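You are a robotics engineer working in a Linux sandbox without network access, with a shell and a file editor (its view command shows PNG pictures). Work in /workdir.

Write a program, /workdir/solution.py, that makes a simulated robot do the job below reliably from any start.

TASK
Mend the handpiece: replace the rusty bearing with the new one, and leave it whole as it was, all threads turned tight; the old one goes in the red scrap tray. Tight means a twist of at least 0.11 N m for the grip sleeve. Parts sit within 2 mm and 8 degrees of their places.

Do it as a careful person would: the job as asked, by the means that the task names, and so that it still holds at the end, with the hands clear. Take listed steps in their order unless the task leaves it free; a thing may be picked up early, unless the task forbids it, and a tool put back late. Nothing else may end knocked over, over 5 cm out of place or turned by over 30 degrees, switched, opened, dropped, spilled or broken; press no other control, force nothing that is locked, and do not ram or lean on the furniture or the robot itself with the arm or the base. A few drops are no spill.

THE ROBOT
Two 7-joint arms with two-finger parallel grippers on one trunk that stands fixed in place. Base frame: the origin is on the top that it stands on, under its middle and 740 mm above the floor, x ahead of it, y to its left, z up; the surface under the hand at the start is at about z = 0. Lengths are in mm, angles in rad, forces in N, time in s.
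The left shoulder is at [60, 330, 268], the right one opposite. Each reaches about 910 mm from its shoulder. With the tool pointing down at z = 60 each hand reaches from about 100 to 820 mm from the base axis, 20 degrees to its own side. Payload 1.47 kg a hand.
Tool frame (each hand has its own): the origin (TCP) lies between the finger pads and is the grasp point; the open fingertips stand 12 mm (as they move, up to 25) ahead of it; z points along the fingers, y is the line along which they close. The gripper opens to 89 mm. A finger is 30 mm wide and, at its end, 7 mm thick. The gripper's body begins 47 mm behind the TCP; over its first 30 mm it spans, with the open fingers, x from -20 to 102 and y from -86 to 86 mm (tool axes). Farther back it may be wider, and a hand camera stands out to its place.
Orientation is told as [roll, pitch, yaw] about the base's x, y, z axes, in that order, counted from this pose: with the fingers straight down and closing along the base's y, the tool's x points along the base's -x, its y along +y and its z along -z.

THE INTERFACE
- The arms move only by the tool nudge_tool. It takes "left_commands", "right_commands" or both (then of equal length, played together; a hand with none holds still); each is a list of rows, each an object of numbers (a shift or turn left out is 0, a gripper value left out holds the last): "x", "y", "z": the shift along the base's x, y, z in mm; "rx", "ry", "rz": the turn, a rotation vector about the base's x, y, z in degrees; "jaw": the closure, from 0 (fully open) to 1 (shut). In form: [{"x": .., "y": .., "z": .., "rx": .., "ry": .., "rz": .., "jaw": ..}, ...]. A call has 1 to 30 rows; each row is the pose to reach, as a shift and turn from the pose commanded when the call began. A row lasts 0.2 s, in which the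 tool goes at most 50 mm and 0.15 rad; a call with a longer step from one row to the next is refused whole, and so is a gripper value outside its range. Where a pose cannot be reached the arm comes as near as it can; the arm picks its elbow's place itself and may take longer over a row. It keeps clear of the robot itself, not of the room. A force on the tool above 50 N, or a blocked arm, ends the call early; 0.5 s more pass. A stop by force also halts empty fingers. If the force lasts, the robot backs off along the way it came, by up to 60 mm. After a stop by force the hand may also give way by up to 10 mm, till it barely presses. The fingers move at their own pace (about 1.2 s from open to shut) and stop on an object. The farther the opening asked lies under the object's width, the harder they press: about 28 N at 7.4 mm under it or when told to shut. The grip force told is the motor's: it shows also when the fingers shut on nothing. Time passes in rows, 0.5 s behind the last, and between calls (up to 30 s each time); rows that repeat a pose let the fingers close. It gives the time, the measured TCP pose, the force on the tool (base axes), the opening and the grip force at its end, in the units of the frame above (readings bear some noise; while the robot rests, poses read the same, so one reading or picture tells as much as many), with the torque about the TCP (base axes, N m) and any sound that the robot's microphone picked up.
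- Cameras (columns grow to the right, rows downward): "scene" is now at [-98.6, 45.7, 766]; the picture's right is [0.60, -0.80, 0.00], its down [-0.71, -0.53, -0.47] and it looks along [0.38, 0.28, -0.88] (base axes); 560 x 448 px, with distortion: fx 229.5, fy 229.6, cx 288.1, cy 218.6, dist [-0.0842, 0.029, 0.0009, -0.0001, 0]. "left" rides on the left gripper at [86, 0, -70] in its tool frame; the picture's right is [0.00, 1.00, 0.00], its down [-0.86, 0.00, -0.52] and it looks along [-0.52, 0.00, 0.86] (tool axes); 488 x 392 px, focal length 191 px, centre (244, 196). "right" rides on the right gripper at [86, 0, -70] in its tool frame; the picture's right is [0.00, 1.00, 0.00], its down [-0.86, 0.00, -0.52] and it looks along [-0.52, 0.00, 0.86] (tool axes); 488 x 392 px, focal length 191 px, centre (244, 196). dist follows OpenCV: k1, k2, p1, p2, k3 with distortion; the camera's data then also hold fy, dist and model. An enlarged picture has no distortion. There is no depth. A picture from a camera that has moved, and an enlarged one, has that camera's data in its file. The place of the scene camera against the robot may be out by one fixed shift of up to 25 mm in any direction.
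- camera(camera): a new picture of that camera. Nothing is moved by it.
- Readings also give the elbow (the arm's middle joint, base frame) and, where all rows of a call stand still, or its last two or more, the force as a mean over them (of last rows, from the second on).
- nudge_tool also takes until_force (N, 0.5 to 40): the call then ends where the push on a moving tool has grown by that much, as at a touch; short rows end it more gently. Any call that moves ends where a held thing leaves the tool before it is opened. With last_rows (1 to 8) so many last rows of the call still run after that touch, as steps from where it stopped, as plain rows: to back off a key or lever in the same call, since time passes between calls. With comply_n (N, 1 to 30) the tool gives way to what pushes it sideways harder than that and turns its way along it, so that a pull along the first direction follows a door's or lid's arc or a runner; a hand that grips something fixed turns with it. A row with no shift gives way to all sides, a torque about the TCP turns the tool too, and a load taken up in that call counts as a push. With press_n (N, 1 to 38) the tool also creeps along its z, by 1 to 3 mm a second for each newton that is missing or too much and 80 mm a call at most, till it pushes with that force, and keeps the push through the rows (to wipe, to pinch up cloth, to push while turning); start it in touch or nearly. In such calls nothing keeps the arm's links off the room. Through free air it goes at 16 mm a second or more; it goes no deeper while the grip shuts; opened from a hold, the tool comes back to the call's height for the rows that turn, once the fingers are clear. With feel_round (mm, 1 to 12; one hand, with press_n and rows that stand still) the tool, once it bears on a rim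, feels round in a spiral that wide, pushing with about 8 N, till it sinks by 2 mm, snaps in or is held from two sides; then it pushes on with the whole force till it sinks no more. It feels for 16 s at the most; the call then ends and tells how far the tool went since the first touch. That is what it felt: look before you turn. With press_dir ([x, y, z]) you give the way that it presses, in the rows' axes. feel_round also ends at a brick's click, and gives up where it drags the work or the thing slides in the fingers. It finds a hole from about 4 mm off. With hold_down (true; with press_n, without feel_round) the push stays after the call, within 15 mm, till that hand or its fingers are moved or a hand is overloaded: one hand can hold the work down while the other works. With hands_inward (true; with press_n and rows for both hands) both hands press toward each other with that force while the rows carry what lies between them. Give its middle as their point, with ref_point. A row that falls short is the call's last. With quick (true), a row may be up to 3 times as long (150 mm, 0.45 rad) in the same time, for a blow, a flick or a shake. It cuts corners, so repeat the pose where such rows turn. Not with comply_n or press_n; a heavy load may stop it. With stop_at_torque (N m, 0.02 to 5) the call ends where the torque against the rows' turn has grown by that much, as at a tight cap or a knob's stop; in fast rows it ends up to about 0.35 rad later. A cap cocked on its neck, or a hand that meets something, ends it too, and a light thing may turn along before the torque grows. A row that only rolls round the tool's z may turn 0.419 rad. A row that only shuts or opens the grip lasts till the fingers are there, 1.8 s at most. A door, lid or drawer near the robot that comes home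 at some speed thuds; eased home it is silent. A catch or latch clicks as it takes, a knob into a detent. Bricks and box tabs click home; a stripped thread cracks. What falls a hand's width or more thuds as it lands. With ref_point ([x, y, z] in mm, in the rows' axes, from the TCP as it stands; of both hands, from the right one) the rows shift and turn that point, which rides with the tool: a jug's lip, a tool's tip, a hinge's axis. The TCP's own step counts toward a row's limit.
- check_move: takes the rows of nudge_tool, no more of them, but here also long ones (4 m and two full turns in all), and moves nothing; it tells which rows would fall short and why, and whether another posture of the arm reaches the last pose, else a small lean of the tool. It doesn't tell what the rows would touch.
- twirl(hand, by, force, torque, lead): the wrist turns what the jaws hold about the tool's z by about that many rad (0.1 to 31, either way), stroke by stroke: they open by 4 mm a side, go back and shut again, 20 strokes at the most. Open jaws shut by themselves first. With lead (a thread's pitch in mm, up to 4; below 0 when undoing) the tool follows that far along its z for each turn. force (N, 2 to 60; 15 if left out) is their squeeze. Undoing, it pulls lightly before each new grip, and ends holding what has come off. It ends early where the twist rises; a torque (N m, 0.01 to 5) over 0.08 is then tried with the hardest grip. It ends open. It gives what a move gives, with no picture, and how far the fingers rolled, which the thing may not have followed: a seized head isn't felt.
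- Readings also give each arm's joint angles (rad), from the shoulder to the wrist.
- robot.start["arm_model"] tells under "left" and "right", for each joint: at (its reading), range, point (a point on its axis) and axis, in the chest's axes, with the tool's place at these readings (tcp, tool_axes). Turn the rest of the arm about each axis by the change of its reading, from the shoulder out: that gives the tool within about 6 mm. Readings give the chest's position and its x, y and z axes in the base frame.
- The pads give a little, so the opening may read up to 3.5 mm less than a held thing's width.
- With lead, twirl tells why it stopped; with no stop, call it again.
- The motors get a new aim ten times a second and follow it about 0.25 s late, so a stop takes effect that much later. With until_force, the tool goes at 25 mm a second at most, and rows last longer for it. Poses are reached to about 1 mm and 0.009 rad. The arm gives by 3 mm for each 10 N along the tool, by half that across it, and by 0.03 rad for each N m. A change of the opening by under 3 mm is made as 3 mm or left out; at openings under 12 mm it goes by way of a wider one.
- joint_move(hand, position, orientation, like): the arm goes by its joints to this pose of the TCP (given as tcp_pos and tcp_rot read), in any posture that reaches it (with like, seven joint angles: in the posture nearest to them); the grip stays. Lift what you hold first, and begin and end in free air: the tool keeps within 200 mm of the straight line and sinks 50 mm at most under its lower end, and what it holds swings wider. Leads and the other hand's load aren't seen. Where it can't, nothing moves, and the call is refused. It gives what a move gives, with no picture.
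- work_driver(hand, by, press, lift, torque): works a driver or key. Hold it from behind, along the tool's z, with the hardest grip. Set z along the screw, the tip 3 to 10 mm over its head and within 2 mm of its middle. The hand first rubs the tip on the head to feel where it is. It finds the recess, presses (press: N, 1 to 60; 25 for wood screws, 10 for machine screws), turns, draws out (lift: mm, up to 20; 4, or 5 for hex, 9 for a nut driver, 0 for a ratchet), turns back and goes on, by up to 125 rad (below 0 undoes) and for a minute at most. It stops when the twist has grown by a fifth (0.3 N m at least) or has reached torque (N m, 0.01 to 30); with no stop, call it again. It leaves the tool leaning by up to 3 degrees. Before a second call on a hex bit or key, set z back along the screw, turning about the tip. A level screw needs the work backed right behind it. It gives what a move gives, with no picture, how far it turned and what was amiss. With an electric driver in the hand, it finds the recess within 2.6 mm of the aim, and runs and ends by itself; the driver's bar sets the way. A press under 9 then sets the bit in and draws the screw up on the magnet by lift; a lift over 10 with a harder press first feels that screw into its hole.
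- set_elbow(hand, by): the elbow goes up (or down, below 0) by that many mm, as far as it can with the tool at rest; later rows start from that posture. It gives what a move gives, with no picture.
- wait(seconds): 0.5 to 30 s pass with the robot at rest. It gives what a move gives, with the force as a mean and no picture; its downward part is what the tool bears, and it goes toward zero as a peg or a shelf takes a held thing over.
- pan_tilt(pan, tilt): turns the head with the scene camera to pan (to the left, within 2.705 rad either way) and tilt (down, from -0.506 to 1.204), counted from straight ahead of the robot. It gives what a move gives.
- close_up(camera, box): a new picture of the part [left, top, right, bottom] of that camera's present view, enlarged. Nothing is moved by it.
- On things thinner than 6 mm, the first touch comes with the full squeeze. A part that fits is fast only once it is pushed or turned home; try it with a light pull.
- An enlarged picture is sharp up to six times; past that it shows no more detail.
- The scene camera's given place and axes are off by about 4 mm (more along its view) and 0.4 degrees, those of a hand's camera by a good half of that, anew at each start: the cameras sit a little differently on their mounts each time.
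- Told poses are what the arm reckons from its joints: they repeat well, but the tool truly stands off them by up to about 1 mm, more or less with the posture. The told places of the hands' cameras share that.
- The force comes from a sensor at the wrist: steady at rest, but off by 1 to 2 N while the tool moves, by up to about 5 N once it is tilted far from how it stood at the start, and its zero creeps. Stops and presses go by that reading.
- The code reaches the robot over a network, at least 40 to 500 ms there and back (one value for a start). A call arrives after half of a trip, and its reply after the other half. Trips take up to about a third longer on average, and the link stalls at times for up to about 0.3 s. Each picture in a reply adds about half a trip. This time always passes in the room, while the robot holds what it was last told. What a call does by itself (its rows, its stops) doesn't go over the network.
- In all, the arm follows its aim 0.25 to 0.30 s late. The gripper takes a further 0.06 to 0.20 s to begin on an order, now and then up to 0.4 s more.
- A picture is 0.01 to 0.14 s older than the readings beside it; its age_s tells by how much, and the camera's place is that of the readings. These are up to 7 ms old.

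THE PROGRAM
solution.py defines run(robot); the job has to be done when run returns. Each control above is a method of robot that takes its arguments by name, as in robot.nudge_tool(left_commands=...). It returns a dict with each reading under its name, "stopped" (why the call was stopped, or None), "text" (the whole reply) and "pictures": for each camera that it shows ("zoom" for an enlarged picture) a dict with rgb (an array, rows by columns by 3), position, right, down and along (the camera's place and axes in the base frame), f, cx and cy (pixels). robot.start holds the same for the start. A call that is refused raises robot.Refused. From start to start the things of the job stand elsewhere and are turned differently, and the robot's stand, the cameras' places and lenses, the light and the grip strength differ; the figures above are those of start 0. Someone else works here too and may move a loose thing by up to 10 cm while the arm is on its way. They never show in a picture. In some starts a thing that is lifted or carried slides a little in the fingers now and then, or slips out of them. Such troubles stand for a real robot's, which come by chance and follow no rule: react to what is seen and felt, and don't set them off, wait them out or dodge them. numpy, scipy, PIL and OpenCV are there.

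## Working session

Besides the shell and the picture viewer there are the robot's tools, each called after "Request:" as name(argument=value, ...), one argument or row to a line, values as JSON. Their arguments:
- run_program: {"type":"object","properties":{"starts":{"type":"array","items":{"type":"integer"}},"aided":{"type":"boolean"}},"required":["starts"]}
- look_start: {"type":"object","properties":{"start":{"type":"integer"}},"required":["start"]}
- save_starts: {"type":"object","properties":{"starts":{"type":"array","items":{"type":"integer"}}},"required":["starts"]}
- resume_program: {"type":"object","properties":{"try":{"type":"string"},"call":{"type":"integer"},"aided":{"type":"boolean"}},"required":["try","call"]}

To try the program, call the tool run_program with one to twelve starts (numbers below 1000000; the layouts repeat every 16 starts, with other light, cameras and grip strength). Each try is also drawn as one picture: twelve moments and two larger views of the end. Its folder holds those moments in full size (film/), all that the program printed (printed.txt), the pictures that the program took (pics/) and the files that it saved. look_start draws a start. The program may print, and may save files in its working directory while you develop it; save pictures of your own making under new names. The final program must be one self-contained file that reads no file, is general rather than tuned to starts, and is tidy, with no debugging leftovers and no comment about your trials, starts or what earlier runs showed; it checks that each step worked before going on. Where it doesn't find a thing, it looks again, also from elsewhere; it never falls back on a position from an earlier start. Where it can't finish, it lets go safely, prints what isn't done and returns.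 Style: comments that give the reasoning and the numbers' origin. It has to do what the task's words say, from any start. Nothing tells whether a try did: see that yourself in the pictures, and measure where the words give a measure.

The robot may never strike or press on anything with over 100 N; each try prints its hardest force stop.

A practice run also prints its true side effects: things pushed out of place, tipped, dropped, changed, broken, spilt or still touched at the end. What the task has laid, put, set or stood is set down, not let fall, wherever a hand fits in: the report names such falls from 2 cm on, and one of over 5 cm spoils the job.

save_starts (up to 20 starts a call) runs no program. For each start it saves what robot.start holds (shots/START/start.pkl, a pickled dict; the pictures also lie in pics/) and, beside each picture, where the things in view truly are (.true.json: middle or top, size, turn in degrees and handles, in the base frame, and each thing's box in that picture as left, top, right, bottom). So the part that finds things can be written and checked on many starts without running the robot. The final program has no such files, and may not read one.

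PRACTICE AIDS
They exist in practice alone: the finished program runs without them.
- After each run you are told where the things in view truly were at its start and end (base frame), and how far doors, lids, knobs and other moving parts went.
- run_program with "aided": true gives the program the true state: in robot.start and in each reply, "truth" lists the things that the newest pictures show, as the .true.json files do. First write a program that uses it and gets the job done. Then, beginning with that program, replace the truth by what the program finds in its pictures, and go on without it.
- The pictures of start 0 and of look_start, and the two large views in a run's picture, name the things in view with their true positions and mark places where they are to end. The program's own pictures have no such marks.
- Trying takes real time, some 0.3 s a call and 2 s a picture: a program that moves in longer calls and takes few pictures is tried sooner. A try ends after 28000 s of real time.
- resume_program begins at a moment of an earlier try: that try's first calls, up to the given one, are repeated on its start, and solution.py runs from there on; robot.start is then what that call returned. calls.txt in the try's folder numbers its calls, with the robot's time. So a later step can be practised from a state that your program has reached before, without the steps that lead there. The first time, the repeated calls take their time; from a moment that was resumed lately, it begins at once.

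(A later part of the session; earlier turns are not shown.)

```bash
cd /workdir && sed -n 90,170p runs/074_start93/log.txt | cut -c1-220
```

```text
  l t1114 c59 [428.2, 143.9, 238.2] b-159 tilt [-1.0, 4.0] F [-0.1, 0.2, 0.1] q137 [0.9, -0.4, -2.2] w 12.8 
   TRUE rusty bearing [413, 138, 215] tilt 0
  l t1115 c60 [428.1, 143.8, 238.1] b-159 tilt [-1.0, 4.0] F [0.1, 0.2, 0.1] q137 [0.9, -0.4, -2.2] w 12.8 
view 15
stance [428.0, 144.0, 19.0] -2.3 -0.0 -1.5 10.15 14.3
   TRUE new bearing [436, 147, 179] tilt 0; rusty bearing [414, 138, 179] tilt 0
  l t1117 c62 [428.2, 143.5, 202.7] b-159 tilt [-1.0, 2.0] F [0.2, 0.1, 0.4] q137 [0.9, -0.4, -2.2] w 12.8 
   TRUE new bearing [436, 146, 179] tilt 0; rusty bearing [413, 138, 179] tilt 0
  l t1118 c63 [427.9, 143.4, 202.2] b-159 tilt [-1.0, 4.0] F [0.2, 0.1, 0.3] q137 [0.9, -0.4, -2.2] w 12.8 
   TRUE new bearing [436, 147, 87] tilt 0; rusty bearing [414, 138, 86] tilt 0
  l t1120 c64 [428.6, 144.3, 110.0] b-159 tilt [-1.0, 2.0] F [-0.1, -0.2, 0.3] q137 [0.9, -0.4, -2.3] w 12.8 
   TRUE new bearing [436, 147, 33] tilt 0; rusty bearing [414, 138, 33] tilt 0
  l t1123 c65 [428.0, 143.8, 56.5] b-159 tilt [-1.0, 4.0] F [0.2, 0.0, 0.5] q137 [0.8, -0.4, -2.4] w 12.8 
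   TRUE new bearing [436, 147, 25] tilt 0; rusty bearing [413, 138, 24] tilt 0
  l t1125 c66 [428.0, 143.9, 48.0] b-159 tilt [-1.0, 4.0] F [0.0, 0.2, 0.3] q137 [0.9, -0.4, -2.4] w 12.8 
   TRUE rusty bearing [413, 138, 25] tilt 0
  l t1126 c67 [428.0, 143.9, 48.1] b-159 tilt [-1.0, 4.0] F [0.0, 0.2, 0.3] q137 [0.9, -0.4, -2.4] w 12.8 
   TRUE new bearing [436, 147, 3] tilt 0; rusty bearing [414, 138, 3] tilt 0
  l t1132 c68 [428.3, 143.8, 26.3] b-159 tilt [-1.0, 4.0] F [0.1, 0.0, 0.9] q137 [0.9, -0.4, -2.4] w 12.8 
set down new bearing -0.33 0.0 -1.63
   TRUE rusty bearing [413, 138, 3] tilt 0
  l t1133 c69 [428.2, 143.6, 27.1] b-159 tilt [-1.0, 4.0] F [-0.1, 0.1, 0.4] q137 [0.9, -0.4, -2.4] w 12.8 
   TRUE rusty bearing [414, 138, 3] tilt 0
  l t1135 c70 [428.3, 143.5, 27.1] b-159 tilt [-1.0, 4.0] F [-0.1, 0.0, 0.4] q137 [0.9, -0.4, -2.4] w 26.9 
  l t1137 c71 [427.7, 144.0, 238.5] b-159 tilt [4.0, 1.0] F [0.2, 0.4, 0.6] q137 [0.9, -0.4, -2.2] w 26.9 
  l t1140 c72 [427.8, 143.9, 238.1] b-118 tilt [1.0, 2.0] F [0.1, 0.0, 0.2] q137 [0.8, -0.3, -1.5] w 26.9 
  l t1141 c73 [427.8, 143.9, 238.1] b-119 tilt [1.0, 2.0] F [0.1, 0.1, 0.2] q137 [0.8, -0.3, -1.5] w 26.9 
view 16
view 17
speck [436.0, 146.0, 0.0] [435.88, 146.37, 2.5] 0.71
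  l t1145 c76 [435.9, 146.4, 238.0] b-112 tilt [1.0, 2.0] F [-0.1, 0.0, 0.2] q137 [0.8, -0.3, -1.4] w 26.9 
  l t1147 c77 [435.7, 147.0, 109.5] b-112 tilt [1.0, 2.0] F [0.3, -0.1, 0.3] q137 [0.8, -0.3, -1.5] w 26.9 
view 18
  l t1150 c79 [435.7, 146.8, 237.6] b-112 tilt [1.0, 2.0] F [-0.2, 0.1, 0.4] q137 [0.8, -0.4, -1.4] w 26.9 
  l t1153 c80 [436.1, 145.8, 237.6] b-26 tilt [0.0, 1.0] F [-0.1, 0.0, 0.3] q137 [0.7, -0.2, 0.0] w 26.9 
  l t1155 c81 [436.2, 146.0, 237.6] b-26 tilt [0.0, 1.0] F [-0.1, 0.0, 0.2] q137 [0.7, -0.2, 0.0] w 26.9 
view 19
  l t1159 c83 [436.3, 146.1, 237.6] b60 tilt [-4.0, 7.0] F [0.3, 0.1, 0.1] q137 [0.5, -0.1, 1.5] w 26.9 
  l t1161 c84 [436.2, 146.4, 110.0] b60 tilt [-5.0, 5.0] F [0.1, 0.0, 0.2] q137 [0.5, -0.1, 1.5] w 26.9 
view 20
  l t1168 c86 [436.0, 146.7, 238.7] b60 tilt [0.0, 4.0] F [0.1, 0.1, 0.3] q137 [0.6, -0.1, 1.5] w 26.9 
  l t1169 c87 [435.8, 146.5, 238.3] b60 tilt [-1.0, 5.0] F [0.2, 0.2, 0.1] q137 [0.6, -0.1, 1.5] w 26.9 
view 21
stance [436.04, 146.79, 25.0] -2.3 0.0 -4.6 8.07 7.89
CYCLE 54 5
stance [436.04, 146.79, 19.0] -2.3 0.0 -4.6 7.89 7.89
  l t1178 c89 [435.8, 146.8, 238.1] b-151 tilt [4.0, -0.0] F [0.1, 0.2, 0.1] q137 [0.9, -0.4, -2.1] w 26.9 
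  l t1179 c90 [435.8, 146.7, 238.0] b-158 tilt [4.0, 2.0] F [0.1, 0.3, 0.3] q137 [0.9, -0.4, -2.2] w 26.9 
  l t1180 c91 [435.8, 146.8, 237.9] b-158 tilt [4.0, 2.0] F [0.1, 0.2, 0.3] q137 [0.9, -0.4, -2.2] w 26.9 
view 22
standing new bearing [435.58, 146.77, 0.0] [-0.46, -0.02, 0.0] 0.81
view 23
stance [436.04, 146.79, 19.0] -2.3 0.0 -0.0 6.31 7.89
  l t1183 c94 [435.8, 146.8, 238.0] b-158 tilt [4.0, 2.0] F [0.0, 0.2, 0.4] q137 [0.9, -0.4, -2.2] w 26.9 
  l t1184 c95 [435.8, 146.8, 238.0] b-158 tilt [4.0, 2.0] F [0.1, 0.2, 0.4] q137 [0.9, -0.4, -2.2] w 26.9 
  l t1185 c96 [435.8, 146.8, 238.0] b-158 tilt [4.0, 2.0] F [0.1, 0.1, 0.4] q137 [0.9, -0.4, -2.2] w 26.9 
  l t1187 c97 [436.2, 147.1, 110.1] b-158 tilt [4.0, 2.0] F [0.2, 0.3, 0.3] q137 [0.9, -0.4, -2.3] w 26.9 
  l t1191 c98 [436.2, 146.4, 45.1] b-158 tilt [4.0, 2.0] F [0.0, 0.1, 0.3] q137 [0.8, -0.4, -2.4] w 26.9 
view 24
standing new bearing [435.56, 146.69, 0.0] [-0.48, -0.09, 0.0] 0.9
  l t1193 c100 [435.7, 146.6, 45.0] b-158 tilt [-3.0, -5.0] F [0.0, 0.0, 0.4] q137 [0.8, -0.4, -2.4] w 26.9 
  l t1195 c101 [435.8, 147.3, 25.6] b-158 tilt [-4.0, -4.0] F [0.3, 0.0, 0.2] q137 [0.9, -0.4, -2.5] w 26.9 
  l t1197 c102 [435.9, 147.1, 25.6] b-158 tilt [-3.0, -5.0] F [0.2, -0.1, 0.2] q137 [0.9, -0.4, -2.5] w 12.8 
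   TRUE new bearing [436, 147, 29] tilt 0
  l t1200 c103 [435.7, 146.9, 51.4] b-158 tilt [-3.0, -5.0] F [0.3, 0.3, -0.1] q137 [0.9, -0.4, -2.4] w 12.8 
stance [351.95, 202.26, 29.0] -0.15 0.0 -0.31 11.02 11.02
   TRUE new bearing [435, 147, 215] tilt 0
  l t1202 c104 [435.1, 147.0, 238.1] b-158 tilt [-4.0, -2.0] F [0.3, 0.1, 0.0] q137 [0.9, -0.4, -2.2] w 12.8 
   TRUE new bearing [351, 202, 215] tilt 0
  l t1207 c105 [351.6, 201.9, 237.6] b-33 tilt [-2.0, 1.0] F [-0.1, -0.1, 0.5] q137 [0.5, -0.1, -0.1] w 12.8 
  l t1208 c106 [351.9, 201.9, 237.9] b-33 tilt [-2.0, 1.0] F [0.1, 0.1, 0.3] q137 [0.5, -0.1, -0.1] w 12.8 
view 25
tray again [349.95, 202.26, 0.0] 0.85
view 26
tray fit [353.42, 199.65, 0.0] 47.11 0.81
  l t1213 c109 [386.6, 242.4, 201.5] b47 tilt [3.0, 0.0] F [0.1, 0.0, 0.4] q137 [0.2, 0.1, 1.1] w 12.8 
  l t1218 c110 [385.7, 242.0, 48.1] b47 tilt [3.0, 0.0] F [0.4, 0.0, 0.3] q137 [0.2, 0.1, 1.1] w 12.5 
  l t1219 c111 [385.8, 242.0, 48.3] b47 tilt [3.0, 0.0] F [0.2, 0.0, 0.4] q137 [0.2, 0.1, 1.1] w 26.9 
  l t1222 c112 [385.5, 242.5, 238.0] b47 tilt [3.0, 0.0] F [0.2, -0.3, 0.2] q137 [0.2, 0.0, 1.1] w 26.9 
  l t1223 c113 [385.8, 242.4, 238.0] b47 tilt [3.0, 0.0] F [0.2, -0.2, 0.2] q137 [0.2, 0.0, 1.1] w 26.9 
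view 27
```

```bash
cd /workdir && cat src/a_head.py src/b_shapes.py src/d_plan.py src/f_job.py
```

```text
"""Replace the rusty bearing of a dental handpiece and put the handpiece together again.

Lengths are in mm, forces in N, angles in rad. Heights count from the bench top.
"""
import itertools
import math

import cv2
import numpy as np
from scipy.optimize import least_squares
from scipy.spatial.transform import Rotation

UP = np.array([0.0, 0.0, 1.0])
FINGERTIP = 25.0    # the fingertips stand this far ahead of the TCP at openings up to 26 mm


class Trouble(Exception):
    """A step could not be done."""


def turn(vector):
    """The rotation matrix of a rotation vector."""
    return Rotation.from_rotvec(vector).as_matrix()


def turn_vector(matrix):
    return Rotation.from_matrix(matrix).as_rotvec()


def wrap(angle):
    return (angle + math.pi) % (2 * math.pi) - math.pi


def unit(vectors):
    return vectors / np.linalg.norm(vectors, axis=-1, keepdims=True)


def at(place, height):
    return np.array([place[0], place[1], height], float)


def toward(bearing):
    return np.array([math.cos(bearing), math.sin(bearing), 0.0])


def apart(a, b):
    """The distance between two places, seen from above."""
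    return math.hypot(a[0] - b[0], a[1] - b[1])


# ------------------------------------------------------------------------------------------------
# Shapes. Each gives the edges that an eye would see, as points and tangents in its own frame.
# The sizes are the parts' own, as measured in enlarged pictures.
# ------------------------------------------------------------------------------------------------

class Turned:
    """A part of revolution that stands on its origin."""

    def __init__(self, outline, bore, circles):
        self.z, self.r = np.array(outline, float).T      # (height, outer radius) from the foot up
        self.bore = bore                                 # radius of the hole through it
        self.circles = circles                           # (height, radius) of its sharp edges
        self.height, self.radius = self.z[-1], self.r.max()

    def above(self, height):
        """The part without what lies under a height."""
        outline = [(height, np.interp(height, self.z, self.r))] + [p for p in zip(self.z, self.r) if p[0] > height]
        return Turned(outline, self.bore, [circle for circle in self.circles if circle[0] >= height])

    def edges(self, eye):
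        points, tangents = [], []
        for z, r in self.circles:
            a = np.linspace(0, 2 * math.pi, int(12 + 8 * r), endpoint=False)
            points.append(np.c_[r * np.cos(a), r * np.sin(a), np.full_like(a, z)])
            tangents.append(np.c_[-np.sin(a), np.cos(a), 0 * a])
        # The outline against the background: where the line of sight grazes the surface.
        z = np.arange(self.z[0] + 0.4, self.height - 0.3, max(0.7, self.height / 45))
        r = np.interp(z, self.z, self.r)
        slope = (np.interp(z + 0.2, self.z, self.r) - np.interp(z - 0.2, self.z, self.r)) / 0.4
        cosine = (r + slope * (eye[2] - z)) / max(math.hypot(eye[0], eye[1]), 1e-3)
        z, r, slope, cosine = (v[np.abs(cosine) < 0.95] for v in (z, r, slope, cosine))
        for side in (-1, 1):
            a = math.atan2(eye[1], eye[0]) + side * np.arccos(cosine)
            points.append(np.c_[r * np.cos(a), r * np.sin(a), z])
            tangents.append(unit(np.c_[slope * np.cos(a), slope * np.sin(a), np.ones_like(a)]))
        return np.vstack(points), np.vstack(tangents)

    def contains(self, points):
        r = np.hypot(points[..., 0], points[..., 1])
        outer = np.interp(points[..., 2], self.z, self.r, left=0, right=0)
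        return (r < outer - 0.12) & (r > self.bore)


class Slab:
    """A block with cut corners that stands on its origin; only its upper rim shows well."""

    def __init__(self, length, width, height, corner):
        self.half, self.height, self.corner = np.array([length, width]) / 2, height, corner

    def edges(self, eye):
        (u, v), c = self.half, self.corner
        ring = np.array([(u, v - c), (u - c, v), (c - u, v), (-u, v - c),
                         (-u, c - v), (c - u, -v), (u - c, -v), (u, c - v)])
        points, tangents = [], []
        for a, b in zip(ring, np.roll(ring, -1, axis=0)):
            count = max(1, round(24 * np.linalg.norm(b - a) / (u + v)))
            for share in (np.arange(count) + 0.5) / count:
                points.append(at(a + share * (b - a), self.height))
                tangents.append(at(unit(b - a), 0))
        return np.array(points), np.array(tangents)

    def contains(self, points):
        flat = np.abs(points[..., :2])
        return ((flat < self.half - 0.2).all(-1) & (flat.sum(-1) < self.half.sum() - self.corner - 0.2)
                & (points[..., 2] > 0) & (points[..., 2] < self.height - 0.2))


MOTOR = Turned([(50, 13), (86, 13), (86.01, 8.25), (92, 8.25), (92.01, 6.2), (97, 6.2), (97.01, 4.65),
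                (124, 4.65)], 0, [(86, 13), (124, 4.65)])
SPINDLE = Turned([(124, 3), (160.5, 3), (161, 2.5)], 0, [(160.5, 3), (161, 2.5), (161, 1.9)])
RUSTY_RING = Turned([(0, 6.1), (0.4, 6.5), (4.6, 6.5), (5, 6.1)], 3.0, [(0.4, 6.5), (5, 6.15), (5, 3.3)])
SEALED_RING = Turned([(0, 6.1), (0.4, 6.5), (4.6, 6.5), (5, 6.1)], 3.0,
                     [(0.4, 6.5), (5, 6.15), (5, 5.55), (5, 4.2)])
BRASS_RING = Turned([(0, 5.6), (0.4, 6), (7.6, 6), (8, 5.6)], 3.1, [(0.4, 6), (7.6, 6), (8, 5.55), (8, 3.7)])
TUBE = Turned([(0, 12.3), (20, 12), (28, 11.5), (40, 10.75), (52, 9.5), (64, 7.0)], 3.2,
              [(0, 12.3), (64, 7.0), (64, 3.4)])
NOSE = Turned([(0, 6.4), (8, 6.4), (10, 4.9)], 3.1, [(0, 3.8), (0.1, 6.4), (10, 4.9), (10, 3.2)])
CUTTER = Turned([(0, 1.175), (39, 1.175), (41, 2.5), (44, 3.2), (47, 3.0), (50, 2.0), (52, 0.5)], 0,
                [(30, 1.175), (32, 1.175)])
TIP = Turned([(0, 0.9), (0.3, 1.175), (7, 1.175)], 0, [(0.3, 1.175)])    # the end of the bur's shank
PLATE = Slab(83.4, 75.4, 8, 4)
BLOCK = Slab(19.4, 19.4, 26, 3)
FUNNEL = Turned([(25.9, 0), (26, 0)], 0, [(26, 3.5)])
PEG = Turned([(8, 4.5), (18, 4.5), (18.01, 2.5), (23, 2.5)], 0, [(18, 4.5), (23, 2.5)])
TRAY = Slab(90, 70, 20, 3)


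class Plan:
    """A view laid out flat as a plan of the bench, 2 mm a cell, in colours relative to the bench's grey."""

    CELL = 2.0
    # Hue (the angle in the plane of log R/G and log B/G), least strength of colour, length, width.
    LOOKS = {'holder': (math.radians(180), 0.10, 60, 60),
             'board': (math.radians(-52), 0.25, 84, 76),
             'tray': (math.radians(0), 0.45, 90, 70)}

    def __init__(self, view, centre, half, height=8):
        ticks = np.arange(-half, half + 1, self.CELL)
        self.places = np.dstack(np.meshgrid(centre[0] + ticks, centre[1] + ticks, indexing='ij'))
        self.eye, self.height = view.eye, height
        ground = np.dstack([self.places, np.full(self.places.shape[:2], height)])
        pixels = view.project(ground)
        self.seen, self.hidden = view.inside(pixels), view.behind_fingers(ground)
        logs = np.log(cv2.GaussianBlur(sample(view.rgb, pixels), (0, 0), 1.0) + 4)
        fine = logs - cv2.GaussianBlur(logs, (0, 0), 1.5)
        self.detail = np.sqrt(cv2.GaussianBlur((fine ** 2).mean(-1), (0, 0), 1.5))
        self.light = logs.mean(-1)
        # The bench is the brightest large thing in view, so the brighter cells give its grey.
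        bright = self.seen & (self.light >= np.percentile(self.light[self.seen], 55))
        colour = logs[..., [0, 2]] - logs[..., 1:2]
        colour -= np.median(colour[bright], axis=0)
        self.light -= np.median(self.light[bright])
        self.hue, self.strength = np.arctan2(colour[..., 1], colour[..., 0]), np.linalg.norm(colour, axis=-1)
        self.tint = np.linalg.norm(cv2.GaussianBlur(colour, (0, 0), 2.5), axis=-1)

    def find(self, name, count=1):
        """The best places for a rectangle of the thing's colour and size with other colours around it."""
        hue, strength, length, width = self.LOOKS[name]
        like = (np.exp(-(wrap(self.hue - hue) / 0.35) ** 2) * np.minimum(self.strength / strength, 1) ** 2
                * self.seen * (self.light > -2.2)).astype(np.float32)
        x, y = np.meshgrid(*[np.arange(-36, 37) * self.CELL] * 2, indexing='ij')
        yaws, scores = np.radians(np.arange(0, 180, 7.5)), []
        for c, s in zip(np.cos(yaws), np.sin(yaws)):
            outside = np.maximum(np.abs(c * x + s * y) - length / 2, np.abs(c * y - s * x) - width / 2)
            body, rim = outside < 0, (outside > 2) & (outside < 14)
            scores.append(cv2.filter2D(like, -1, body / body.sum() - rim / rim.sum(), borderType=cv2.BORDER_CONSTANT))
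        score, yaw, found = np.max(scores, axis=0), yaws[np.argmax(scores, axis=0)], []
        for _ in range(count):
            cell = np.unravel_index(score.argmax(), score.shape)
            found.append(Pose(at(self.places[cell], 0), turn(yaw[cell] * UP), float(score[cell])))
            score[self.gap_to(self.places[cell]) < length] = -1
        return found

    def gap_to(self, place):
        return np.linalg.norm(self.places - place[:2], axis=-1)

    def clearance(self, free):
        """How far each cell lies from the nearest one that is not free."""
        return cv2.distanceTransform(np.pad(free, 1).astype(np.uint8), cv2.DIST_L2, 5)[1:-1, 1:-1] * self.CELL

    def bench(self, place):
        """The clearance on the bare bench around a place. The floor and the leaflet are as grey as the
        bench, so the faintest edge counts, and only what hangs together with the place."""
        faintest = 0.004 + 1.5 * np.percentile(self.detail[self.seen], 20)
        clear = self.clearance(self.seen & (self.tint < 0.06) & (self.light > -1.4) & (self.detail < faintest))
        patches = cv2.connectedComponents((clear > 25).astype(np.uint8))[1]
        return clear * np.isin(patches, patches[(self.gap_to(place) < 140) & (patches > 0)])

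    def things(self, known=()):
        """The cells that show a thing other than known upright cylinders (x, y, radius, height).

        A thing has colour or sharp edges; the hand's own shadow has neither.
        """
        things = self.seen & ~self.hidden & ((self.tint > 0.15) | (self.detail > 0.025))
        for x, y, radius, height in known:
            for z in np.arange(0, min(height, 0.7 * self.eye[2]) + 5, 10):
                scale = (self.eye[2] - self.height) / (self.eye[2] - z)
                things &= self.gap_to(self.eye[:2] + scale * ((x, y) - self.eye[:2])) > scale * radius + 4
        return things

    def gaps(self, known):
        """A function that tells how far points lie from such things, seen from above; below 0 within them."""
        things = self.things(known)
        cells = self.clearance(~things) - self.clearance(things)

        def look_up(points):
            index = np.round((points[:, :2] - self.places[0, 0]) / self.CELL).astype(int)
            return cells[tuple(np.clip(index, 0, len(cells) - 1).T)]

        return look_up

    def specks(self, count, known):
        """The places of small things, those that stand alone first."""
        fresh = self.things(known)
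        detail = np.minimum(self.detail, 0.04) * fresh
        score, found = (cv2.GaussianBlur(detail, (0, 0), 2) - cv2.GaussianBlur(detail, (0, 0), 8)) * fresh, []
        while len(found) < count and score.max() > 0.004:
            found.append(at(self.places[np.unravel_index(score.argmax(), score.shape)], 0))
            score[self.gap_to(found[-1]) < 18] = 0
        return found


# ------------------------------------------------------------------------------------------------
# The job. The handpiece stands upright in a bolted holder. Its parts come off upward in the order
# bur, dust cap, grip sleeve, collar, bearing, and go on again the other way round.
# ------------------------------------------------------------------------------------------------

class Part:
    def __init__(self, name, shape, seat, lead, width, rests=0, slack=1.0, handle=0, ways=None):
        self.name, self.shape = name, shape
        self.seat = seat        # the height of its foot on the handpiece
        self.lead = lead        # how far its foot stands ahead of the TCP when it is held
        self.width = width      # the opening that the fingers read on it
        self.rests = rests      # how far above its seat it stays till it is screwed or pressed home
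        self.slack = slack      # how far off a picture may put its height there
        self.handle = handle    # how far past its middle it is gripped when it has fallen
        # The ways in which it can come to rest: the tilt of its axis and the height of its middle.
        self.ways = ways or [(0, shape.height / 2), (math.pi / 2, shape.radius)]
        self.long = shape.height > 4 * shape.radius
        self.centred = [(shape, -shape.height / 2 * UP)]

    def judge(self, views, pose):
        """Any straight edge passes for the bur's shank, so the blue band on it must show as well."""
        if self.shape is CUTTER:
            # The band is 5 to 7 mm past the middle.
            blues = [view.blueness(pose(np.outer(np.arange(-14, 12), UP))) for view in views]
            bands = [blue[18:23].max() - max(np.median(blue[:14]), blue[-1]) for blue in blues]
            pose.match += np.clip(np.mean(bands) - 0.2, -0.4, 0.1) * 2
        return pose


# Each lead gives the deepest grip that keeps the pads on the part alone and the fingertips off what lies under it.
BUR = Part('bur', CUTTER, 143, 48, 5.0, 0, 2.5, handle=18, ways=[(1.525, 2.4)])
CAP = Part('dust cap', NOSE, 151, 25.5, 12.6, 1, 1.5, ways=[(0, 5), (math.pi / 2, 6.4), (2.2, 6.8), (math.pi, 5)])
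SLEEVE = Part('grip sleeve', TUBE, 86, 36, 23.2, 3, 1.5, handle=4, ways=[(0, 32), (1.62, 11.3)])
COLLAR = Part('collar', BRASS_RING, 129, 25.5, 11.8)
OLD = Part('rusty bearing', RUSTY_RING, 124, 19, 12.5)
NEW = Part('new bearing', SEALED_RING, 124, 19, 12.7)

SPINDLE_TOP = 161.0
BAND, HEAD = 31.0, 44.0    # how far the bur's blue band and the widest place of its head are from its tip
BEARING_PEG, SPARE_PEG, BUR_BLOCK = np.array([[-22.0, -16, 0], [22, -16, 0], [0, 20, 0]])   # on the board
BOARD_TOP, PEG_SHOULDER, BLOCK_TOP, TRAY_FLOOR = 10.0, 18.0, 26.0, 4.0    # the block's hole ends at the board's top
BOARD = [(PLATE, np.zeros(3)), (BLOCK, BUR_BLOCK), (FUNNEL, BUR_BLOCK), (PEG, SPARE_PEG), (PEG, BEARING_PEG)]
HOMES = {NEW: at(BEARING_PEG, PEG_SHOULDER), BUR: at(BUR_BLOCK, BOARD_TOP)}    # their feet on the board
TRAVEL = 238.0    # TCP height: the fingertips clear the bur by 18 mm, and a held bur the spindle by 29 mm
LOW = 110.0       # TCP height: the fingertips clear the tallest loose part by 20 mm
STROKE = 2.9      # the wrist's turn in one stroke on the sleeve
PADS = np.array([0.0, 0.0, 20.0])    # where the pads take a small part, in the tool's frame
STEEP = 0.5       # the hand leans more than this only to right a fallen part
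TIP_OVER = -0.95  # a ring that lay on its side, let go at this lean, is 20 degrees past its tipping point
< truncated lines 282-432 >
...lace, roll, lean, worth, merit(roll, worth, lean) + 150 * lean - worth, self.room(place, facing(azimuth + roll, lean), known))
        return facing(azimuth + roll, lean)

    def stance(self, place, liked=None, lean=None, gaps=None):
        """The best tool for a place, facing as liked if that is about as good."""
        liked = 0 if liked is None else np.clip(wrap(liked - self.arm.polar(place)[0]), -2.3, 2.3)
        rolls = np.r_[liked, np.linspace(-2.3, 2.3, 31)]
        if lean is not None and lean < -STEEP:
            # The wrist then reaches only to the sides; the arm's own side is the emptier one.
            liked, rolls = -self.arm.sign * math.pi / 2, rolls[np.abs(rolls) > 1.2]
        return self.best_tool(place, [(roll, -2 * abs(roll - liked)) for roll in rolls], lean, gaps)

    def see_around(self, place):
        return Plan(self.arm.look(place, 170), place, 150, 0)

    def handpiece(self):
        return ([(MOTOR, np.zeros(3)), (SPINDLE, np.zeros(3))]
                + [(part.shape, part.seat * UP) for part in self.mounted])

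    def survey(self):
        """Look over the bench from one place after another till all three things are found."""
        left, right = self.arms
        for arm, place, bearing in ((right, (300, 100), 180), (left, (330, 420), 150), (left, (260, 130), -140),
                                    (right, (330, -150), 140), (right, (330, -420), -150), (left, (200, 600), 170)):
            # Leaning back by 0.35 rad, the camera looks almost straight down.
            self.use(arm, place, math.radians(bearing), -0.35)
            plan = Plan(arm.look(), place, 400)
            # A leaflet shows the holder too, so a teal patch counts only if a handpiece stands on it.
            for patch in plan.find('holder', 3):
                if self.axis is None and patch.match > 0.15:
                    view = arm.look(at(patch.origin, 110), 110)
                    found = fit(view, self.handpiece(), Pose(patch.origin), [16, 16, 0, 0, 0, 0])
                    LOG('holder', patch.origin, patch.match, found.origin, found.match)
                    self.axis = found.origin if found.match > 0.3 else None
            for name in ('board', 'tray'):
                found, known = plan.find(name)[0], getattr(self, name)
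                LOG(name, found.origin, found.match)
                if found.match > 0.55 and (known is None or found.match > known.match):
                    setattr(self, name, found)
            if self.axis is not None and apart(self.axis, place) < 220 and self.plan is None:
                self.plan, self.clear = plan, plan.bench(self.axis)
                behind = (self.clear > 25) & (np.abs(plan.places[..., 1] - self.axis[1]) < 100)
                self.back = plan.places[behind][:, 0].max(initial=self.axis[0] + 150) + 25
            if self.plan and self.board and self.tray:
                self.board = self.fit_board(self.board)
                return
        raise Trouble('the handpiece, the parts board and the scrap tray were not all found')

    def fit_board(self, rough):
        """The board's exact pose. Its outline is nearly square, so all four quarter turns are tried."""
        view = self.arm.look(at(rough.origin, 10), 70)
        pieces = BOARD + ([(SEALED_RING, self.on_board[NEW])] if NEW in self.on_board else [])
        fits = [fit(view, pieces, rough.moved(np.r_[0, 0, 0, k * math.pi / 2 * UP]), [10, 10, 0, 0, 0, 0.2])
                for k in range(4)]
        LOG('board fits', np.array([f.match for f in fits]))
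        return max(fits, key=lambda found: found.match)

    def measure_camera(self):
        """Find the camera's mounting error and the handpiece's axis together, from views all round.

        Rolling the wrist swings the error about while the handpiece stays, which tells them apart.
        The arm nearer to the handpiece does the job: it is the stiffer one there.
        """
        arm, views = min(self.arms, key=lambda a: a.polar(self.axis)[1]), []
        azimuth = arm.polar(self.axis)[0]
        self.use(arm, self.axis, azimuth)
        arm.swing(at(self.axis, 260), facing(azimuth - 2.0))
        arm.fingers(70)
        pose = fit(arm.look(at(self.axis, 130), 60), self.handpiece(), Pose(self.axis), [16, 16, 0, 0, 0, 0])
        LOG('first', pose.origin, pose.match)
        if pose.match < 0.25:
            raise Trouble('the handpiece is not where it was seen')
        for roll, height in ((-2.0, 205), (-1.2, 165), (-0.4, 240), (0.4, 205), (1.2, 165), (2.0, 240)):
            arm.swing(at(pose.origin, height), facing(azimuth + roll))
            views.append(arm.look(at(pose.origin, 160), 30 if height > 200 else 42))
        # Each view's own fit gives a start; the mounting error makes them differ by a few mm.
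        fits = [fit(view, self.handpiece(), pose, [12, 12, 0, 0, 0, 0]) for view in views]
        pixels = [view.project(found(SPINDLE_TOP * UP)) for view, found in zip(views, fits)]
        LOG('fits', np.array([np.r_[f.origin[:2], f.match] for f in fits]))

        def scatter(values):
            for view in views:
                view.remount(np.r_[values[2:], 0, 0, 0])
            return np.r_[np.concatenate([view.project(at(values, SPINDLE_TOP)) - pixel
                                         for view, pixel in zip(views, pixels)]), values[2:] / 2]

        rough = least_squares(scatter, np.r_[pose.origin[:2], 0, 0, 0], loss='soft_l1').x
        pose, mount = refine(views, self.handpiece(), Pose(at(rough, 0)), [1, 1, 0.5, 0.002, 0.002, 0], 5,
                             np.r_[rough[2:], 0, 0, 0])
        LOG('mount', rough, pose.origin, 1000 * pose.axes[:2, 2], pose.match, mount[:3], 1000 * mount[3:])
        if pose.match < 0.35:
            raise Trouble('the camera could not be measured against the handpiece')
        arm.mount, self.stand, self.axis = mount, pose, at(pose(SPINDLE_TOP * UP), 0)

    def see_axis(self):
        """Look where the spindle's top is; the arm's own error changes a little with its posture."""
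        view = self.arm.look(self.stand((SPINDLE_TOP - 6) * UP), 20)
        found = fit(view, self.handpiece(), self.stand, [2, 2, 0, 0, 0, 0])
        LOG('axis', found(SPINDLE_TOP * UP) - self.stand(SPINDLE_TOP * UP), found.match)
        self.axis = at((found if found.match > 0.4 else self.stand)(SPINDLE_TOP * UP), 0)

    def see_height(self, part, low, high):
        """The height of a part's foot on the spindle, looked for between two heights; None if not seen."""
        middle, half = (low + high) / 2, (high - low) / 2
        view = self.arm.look(at(self.axis, middle + part.shape.height / 2), 0.45 * part.shape.height + 0.7 * half + 12)
        shape = part.shape.above(SPINDLE_TOP + 2 - part.seat) if part is BUR else part.shape
        upright = turn(bearing_of(view.tool) * UP)    # its x points to the camera
        found = fit(view, alone(shape), Pose(at(self.axis, middle), upright), [0, 0.6, half, 0, 0, 0])
        LOG('height', part.name, found.origin - self.axis, found.match)
        # The sleeve's bare nose looks half like the cap.
        return found.origin[2] if found.match > (0.55 if part is CAP else 0.3) else None

    def lookouts(self, place):
        """Take the hand to one viewpoint after another: over a place, from other sides, then around it."""
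        azimuth = self.arm.polar(place)[0]
        around = [(place + far * toward(azimuth + k * math.pi / 3), 0) for far in (140, 300) for k in range(6)]
        for spot, roll in [(place, -1.6), (place, 1.6)] + around:
            spot = self.arm.within_reach(spot)
            tool = facing(self.arm.polar(spot)[0] + roll)
            if self.room(at(spot, TRAVEL), tool, self.obstacles(spot)) > 0:
                try:
                    self.travel(spot, tool)
                except Trouble:    # the robot's own body may be in the way; the next viewpoint will do
                    if self.arm.emptied():
                        raise
                else:
                    yield spot

    def go_over(self, name, offset, height, lean=None):
        """Go over a point of the board or of the tray, which someone may have moved meanwhile.

        Returns the point and the tool's axes for working there with the TCP at a height.
        """
        def see(centre):
            found = Plan(self.arm.look(at(centre, 8), 190), centre, 170, 10).find(name)[0]
            LOG(name, 'again', found.origin, found.match)
            if found.match > 0.45:
                setattr(self, name, self.fit_board(found) if name == 'board' else found)
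            return found.match > 0.45

        for _ in range(4):
            place = getattr(self, name)(offset)
            tool = self.stance(at(place, height), lean=lean)
            self.travel(place, tool)
            if not see(place) and not any(see(spot) for spot in self.lookouts(place)):
                break
            if apart(getattr(self, name)(offset), place) < 7 and apart(self.arm.aim, place) < 3:
                return getattr(self, name)(offset), tool
        raise Trouble('the %s was not found' % name)

    def see_block(self):
        """The board's pose anew, from a close look at the block for the bur."""
        view = self.arm.look(at(self.board(BUR_BLOCK), BLOCK_TOP), 28)
        found = fit(view, BOARD[:4], self.board, [4, 4, 0, 0, 0, 0.04])
        LOG('block', found(BUR_BLOCK) - self.board(BUR_BLOCK), found.match)
        if found.match < 0.28:
            raise Trouble('the board is not where it was')
        self.board = found
        return found

    def see_standing(self, part, foot, span):
        """The foot of a part that stands upright within a span of a place; None if it is not seen."""
        view = self.arm.look(foot + part.shape.height / 2 * UP, 0.4 * part.shape.height + span + 10)
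        shape = part.shape.above(BLOCK_TOP + 4 - BOARD_TOP) if part is BUR else part.shape
        found = fit(view, alone(shape), Pose(foot), [span, span, 0, 0, 0, 0])
        LOG('standing', part.name, found.origin, found.origin - foot, found.match)
        return found.origin if found.match > (0.35 if part is BUR else 0.5) else None

    def resting_fits(self, view, part, place, span):
        """Fits of a part's middle within a span of a place, in every way that it can rest; the best first."""
        fits = []
        for tilt, height in part.ways:
            lying = math.sin(tilt) > 0.1
            for yaw in np.arange(12 if lying else 1) * math.pi / 6:
                start = Pose(at(place, self.ground(place) + height), turn(yaw * UP), tilt=tilt)
                free = [span, min(span, 14), 0, 0, 0, 0.27] if lying else [span, span, 0, 0, 0, 0]
                fits.append(part.judge([view], fit(view, part.centred, start, free)))
        return sorted(fits, key=lambda pose: -pose.match)

    def see_resting(self, part, place):
        """The pose of a loose part's middle from three sides: one view can't tell which way a ring faces."""
        spot, views = self.arm.within_reach(place), []
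        for roll in (-1.5, 0, 1.5):
            tool = facing(self.arm.polar(spot)[0] + roll)
            self.travel(spot, tool)
            if apart(spot, self.axis) > 20 and self.room(at(spot, LOW), tool, self.obstacles(spot)) > 8:
                self.arm.move(at(spot, LOW), rest=1)
            views.append(self.arm.look(place, 0.5 * part.shape.height + 12))
        starts = [pose for view in views for pose in self.resting_fits(view, part, place, 6)[:5]]
        doubt = [2, 2, 2, 0.03, 0.1, 0.2]
        fits = [part.judge(views, refine(views, part.centred, pose, doubt, 7)[0]) for pose in starts]
        return max(fits, key=lambda pose: pose.match)

    def search_for(self, part, place):
        """Find a loose part among the specks around a place. Returns the pose of its middle."""
        known = [*self.obstacles(None), *[(x, y, 2, BOARD_TOP) for x, y, _ in self.board(PLATE.edges(None)[0])]]
        for spot in self.lookouts(place):
            fits = []
            for speck in Plan(self.arm.look(spot, 190), spot, 170, 5).specks(7, known):
                close = self.arm.look(at(speck, 6), 0.9 * part.shape.height + 16)
                fits.append(self.resting_fits(close, part, speck, 6 + part.shape.height / 2)[0])
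                LOG('speck', speck, fits[-1].origin, fits[-1].match)
                if fits[-1].match > 0.62:
                    break
            # A fit may have strayed onto a known part nearby, and one ring is much like another.
            fits = [pose for pose in fits if pose.match > 0.42
                    and all(apart(pose.origin, thing) > thing[2] + 1 for thing in self.obstacles(None))]
            for rough in sorted(fits, key=lambda pose: -pose.match)[:2]:
                found = self.see_resting(part, rough.origin)
                if found.match > (0.5 if part.long else 0.47):    # straight edges are common
                    return found
                known.append((*rough.origin[:2], 8, 5))
        raise Trouble('the %s was not found' % part.name)

    def choose_spot(self, part, lean=0.0, across=False):
        """Look for a bare spot to put a part on. Returns it and the tool's axes there, which may be asked
        to face across the way to the handpiece."""
        for _ in range(5):
            spot = self.free_spot(part)
            place, way = at(spot, part.lead), self.axis - spot
            liked = math.atan2(way[0], -way[1]) if across else None
            self.travel(spot, facing(bearing_of(self.stance(place, liked, lean))))
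            plan = self.see_around(spot)
            # The smallest part shows in about a hundred cells, the tip of the hand's shadow in a few.
            if plan.things()[plan.gap_to(spot) < 26].sum() < 20:
                return spot, self.stance(place, liked, lean, plan.gaps([(*spot[:2], 20, 0)]))
            self.avoid(spot)
        raise Trouble('no place was found for the %s' % part.name)

    def avoid(self, spot):
        self.clear = np.minimum(self.clear, self.plan.gap_to(spot) - 15)

    def free_spot(self, part):
        """A bare place near the handpiece, with room for the hand all round and well within its reach."""
        gap_to = self.plan.gap_to
        wants = [(self.clear, 50), (gap_to(self.axis), 115), (gap_to(self.board.origin), 105),
                 (gap_to(self.tray.origin), 95), (gap_to(np.zeros(2)), 190), (self.back - self.plan.places[..., 0], 60)]
        wants += [(gap_to(arm.shoulder), 240) for arm in self.arms] + [(-gap_to(self.arm.shoulder), -600)]
        wants += [(gap_to(foot), 90 if SLEEVE in (part, other) else 60) for other, foot in self.parked.items()]
        cost = (gap_to(self.axis) + sum(8 * np.maximum(least - value, 0) for value, least in wants)
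                + 1000 * (self.clear < 25))
        LOG('spot cost', float(cost.min()), self.plan.places[np.unravel_index(cost.argmin(), cost.shape)])
        return at(self.plan.places[np.unravel_index(cost.argmin(), cost.shape)], 0)
```

```bash
cd /workdir && sed -n 48,205p src/f_job.py
```

```text
STEEP = 0.5       # the hand leans more than this only to right a fallen part
TIP_OVER = -0.95  # a ring that lay on its side, let go at this lean, is 20 degrees past its tipping point

# Steps to try after a miss, toward the camera and across. A picture tells the first less well, so they come first.
ASIDE = sorted(((x, y) for x in range(-2, 3) for y in range(-2, 3) if 0 < x * x + y * y < 6),
               key=lambda step: step[0] ** 2 + 2 * step[1] ** 2)

# The hand as points in the tool's frame, from boxes: x from, x to, half width, and the z of the front.
HAND = np.array([(x, y, front - behind)
                 for least, most, side, front in ((-15, 15, 30, FINGERTIP), (-15, 15, 42, 5), (-12, 12, 68, -8),
                                                  (-40, 40, 53, -47), (0, 113, 20, -60))
                 for x in np.linspace(least, most, 2 + (most - least) // 12)
                 for y in np.linspace(-side, side, 2 + side // 6) for behind in (0, 30)])
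WRIST = np.array([at(55 * toward(k * math.pi / 6), -behind) for k in range(12) for behind in range(130, 390, 25)])


def alone(shape):
    return [(shape, np.zeros(3))]


class Bench:
    """Where things are, and how the hand gets to them."""

    def __init__(self, robot):
        self.arms = [Arm(robot, 'left'), Arm(robot, 'right')]
        self.arm = None                 # the arm at work; the other one waits out of the way
        self.stand = self.axis = None   # the handpiece's measured pose, and its axis as last seen
        self.board = self.tray = None
        self.plan = self.clear = None   # a plan of the bench, and the free room at each of its cells
        self.back = None                # the x at which the bare bench ends and the leaflet stands
        self.barred = []                # places and bearings at which the hand has met something
        self.mounted = [OLD, COLLAR, SLEEVE, CAP, BUR]
        self.on_board = {NEW: HOMES[NEW]}    # part: its foot in the board's frame
        self.parked = {}                     # part: where its foot was last seen
        self.lost_at = None                  # where to begin looking for a part that is in none of these

    def rest(self, arm):
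        """Put an arm high up at its own side."""
        azimuth = arm.sign * math.radians(80)
        arm.jump(at(arm.shoulder + 380 * toward(azimuth), 450), azimuth)

    def rise(self, height=TRAVEL):
        arm = self.arm
        if arm.aim[2] < height - 1:
            arm.move(at(arm.aim, height))
        if lean_of(arm.aim_tool) < -STEEP:
            arm.move(arm.aim, facing(bearing_of(arm.aim_tool)))

    def use(self, arm, place, bearing, lean=0.0):
        """Bring an arm high over a place, after sending the other away."""
        if arm is not self.arm:
            self.rest(self.arms[1 - self.arms.index(arm)])
        self.arm = arm
        arm.jump(at(place, 400), bearing, lean)

    def travel(self, place, tool, height=TRAVEL):
        """Go over everything to above a place. A steep lean is taken up only there, as the wrist sweeps wide."""
        arm = self.arm
        self.rise(height)
        if abs(arm.joints[2]) > 1.7:    # left to itself, the elbow wanders till a joint is at its end
            azimuth, distance = arm.polar(arm.aim)
            high = at(arm.shoulder + np.clip(distance, 250, 500) * toward(azimuth), 400)
            arm.swing(high, facing(azimuth))
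            arm.jump(high, azimuth)
        steep = lean_of(tool) < -STEEP
        arm.swing(at(place, height), facing(bearing_of(tool)) if steep else tool)
        if steep:
            arm.settle(at(place, height), tool)

    def touch(self, height, step=0.8, force=3.0):
        """Go down to a TCP height. Returns the height at which something was met, or None."""
        arm = self.arm
        reached = arm.move(at(arm.aim, height), step=step, rest=1, until_force=force)
        if arm.fell_short():
            raise Trouble('the hand does not reach down to %s' % np.round(at(arm.tcp, height)))
        return None if reached else arm.tcp[2]

    def barring(self, reason):
        """The trouble of having met something; the hand will face another way here next time."""
        self.barred.append((self.arm.tcp, bearing_of(self.arm.tool)))
        return Trouble(reason)

    def descend(self, place, tool):
        """Bring the TCP down to a place: briskly where the air is known to be free, else feeling its way."""
        arm, known = self.arm, self.obstacles(place)
        room = self.room(place, tool, known[known[:, 3] > 40])
        if room < -8:
            raise Trouble('there is no room for the hand at %s' % np.round(place))
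        arm.move(at(place, arm.aim[2]), tool)
        if room > 8 and arm.aim[2] > LOW:
            arm.move(at(place, max(place[2], LOW)))
        if self.touch(place[2], step=5, force=8) is not None:
            raise self.barring('the hand met something on its way down to %s' % np.round(place))

    def loose(self):
        """The feet of the parts that stand on the bench, on the board or in the tray."""
        return {**self.parked, **{part: self.board(foot) for part, foot in self.on_board.items()}}

    def lost(self, part):
        return part not in self.mounted and part not in self.loose()

    def lose(self, part, place):
        """Strike a part from the record of where things are."""
        self.mounted = [other for other in self.mounted if other is not part]
        self.on_board.pop(part, None)
        self.parked.pop(part, None)
        self.lost_at = at(place, 0)

    def ground(self, place):
        """The height of what a loose part would rest on at a place."""
        for pose, shape, height in ((self.board, PLATE, BOARD_TOP), (self.tray, TRAY, TRAY_FLOOR)):
            if (np.abs((place - pose.origin) @ pose.axes)[:2] < shape.half).all():
                return height
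        return 0.0

    def obstacles(self, place):
        """What stands about, as upright cylinders (x, y, radius, height), save what is at the place, if any."""
        things = [(self.axis, 56, 12), (self.axis, 36, 55), (self.axis, 13, 150), (self.axis, 7, 195)]
        things += [(np.zeros(2), 60, 900)] + [(arm.shoulder, 65, 900) for arm in self.arms]
        # The leaflet leans back by 30 degrees.
        things += [((self.back + z / 2 + 5000, self.axis[1]), 5000, z + 45) for z in range(0, 270, 45)]
        things += [(foot, part.shape.radius, foot[2] + part.shape.height) for part, foot in self.loose().items()]
        things += [(self.board(BUR_BLOCK), 14, BLOCK_TOP)]
        things += [(self.board(peg), 5, PEG.height) for peg in (SPARE_PEG, BEARING_PEG)]
        things += [(point, 2, TRAY.height) for point in self.tray(TRAY.edges(None)[0][::2])]
        return np.array([(*centre[:2], radius, height) for centre, radius, height in things
                         if place is None or apart(centre, place) > 12])

    def room(self, place, tool, known):
        """How far the hand stays from obstacles with the TCP at a place, up to 30 mm; less if out of reach."""
        body = place + np.vstack([HAND, WRIST]) @ tool.T
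        beside = np.linalg.norm(body[:, None, :2] - known[:, :2], axis=-1) - known[:, 2]
        return min(np.maximum(beside, 3 * (body[:, 2:] - known[:, 3])).min(), 30) - 5 * self.arm.strain(place, tool)

    def best_tool(self, place, choices, lean=None, gaps=None):
        """The tool's axes for working with the TCP at a place, out of choices of (the wrist's roll, its worth):
        within reach, with room for the hand, and leaning no more than that takes. Worth counts like mm of room."""
        azimuth, known = self.arm.polar(place)[0], self.obstacles(place)
        barred = [bearing - azimuth for spot, bearing in self.barred if apart(spot, place) < 20]

        def merit(roll, worth, lean):
            tool = facing(azimuth + roll, lean)
            room = self.room(place, tool, known)
            worth += room + 4 * min(room, 0) - 150 * lean - 50 * sum(abs(wrap(roll - other)) < 0.4 for other in barred)
            if gaps:
                # A plan tells no heights. Most things are low, but keep the camera off them if it can be.
                hand = place + HAND @ tool.T
                worth += gaps(hand[hand[:, 2] < 45]).min(initial=20) + 10 * np.mean(gaps(hand) > 10)
            return worth

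        leans = np.arange(0, 0.41, 0.04) if lean is None else [lean]
        roll, worth, lean = max(((*choice, lean) for choice in choices for lean in leans), key=lambda c: merit(*c))
        LOG('stance', place, roll, lean, worth, merit(roll, worth, lean) + 150 * lean - worth, self.room(place, facing(azimuth + roll, lean), known))
        return facing(azimuth + roll, lean)

    def stance(self, place, liked=None, lean=None, gaps=None):
        """The best tool for a place, facing as liked if that is about as good."""
        liked = 0 if liked is None else np.clip(wrap(liked - self.arm.polar(place)[0]), -2.3, 2.3)
```

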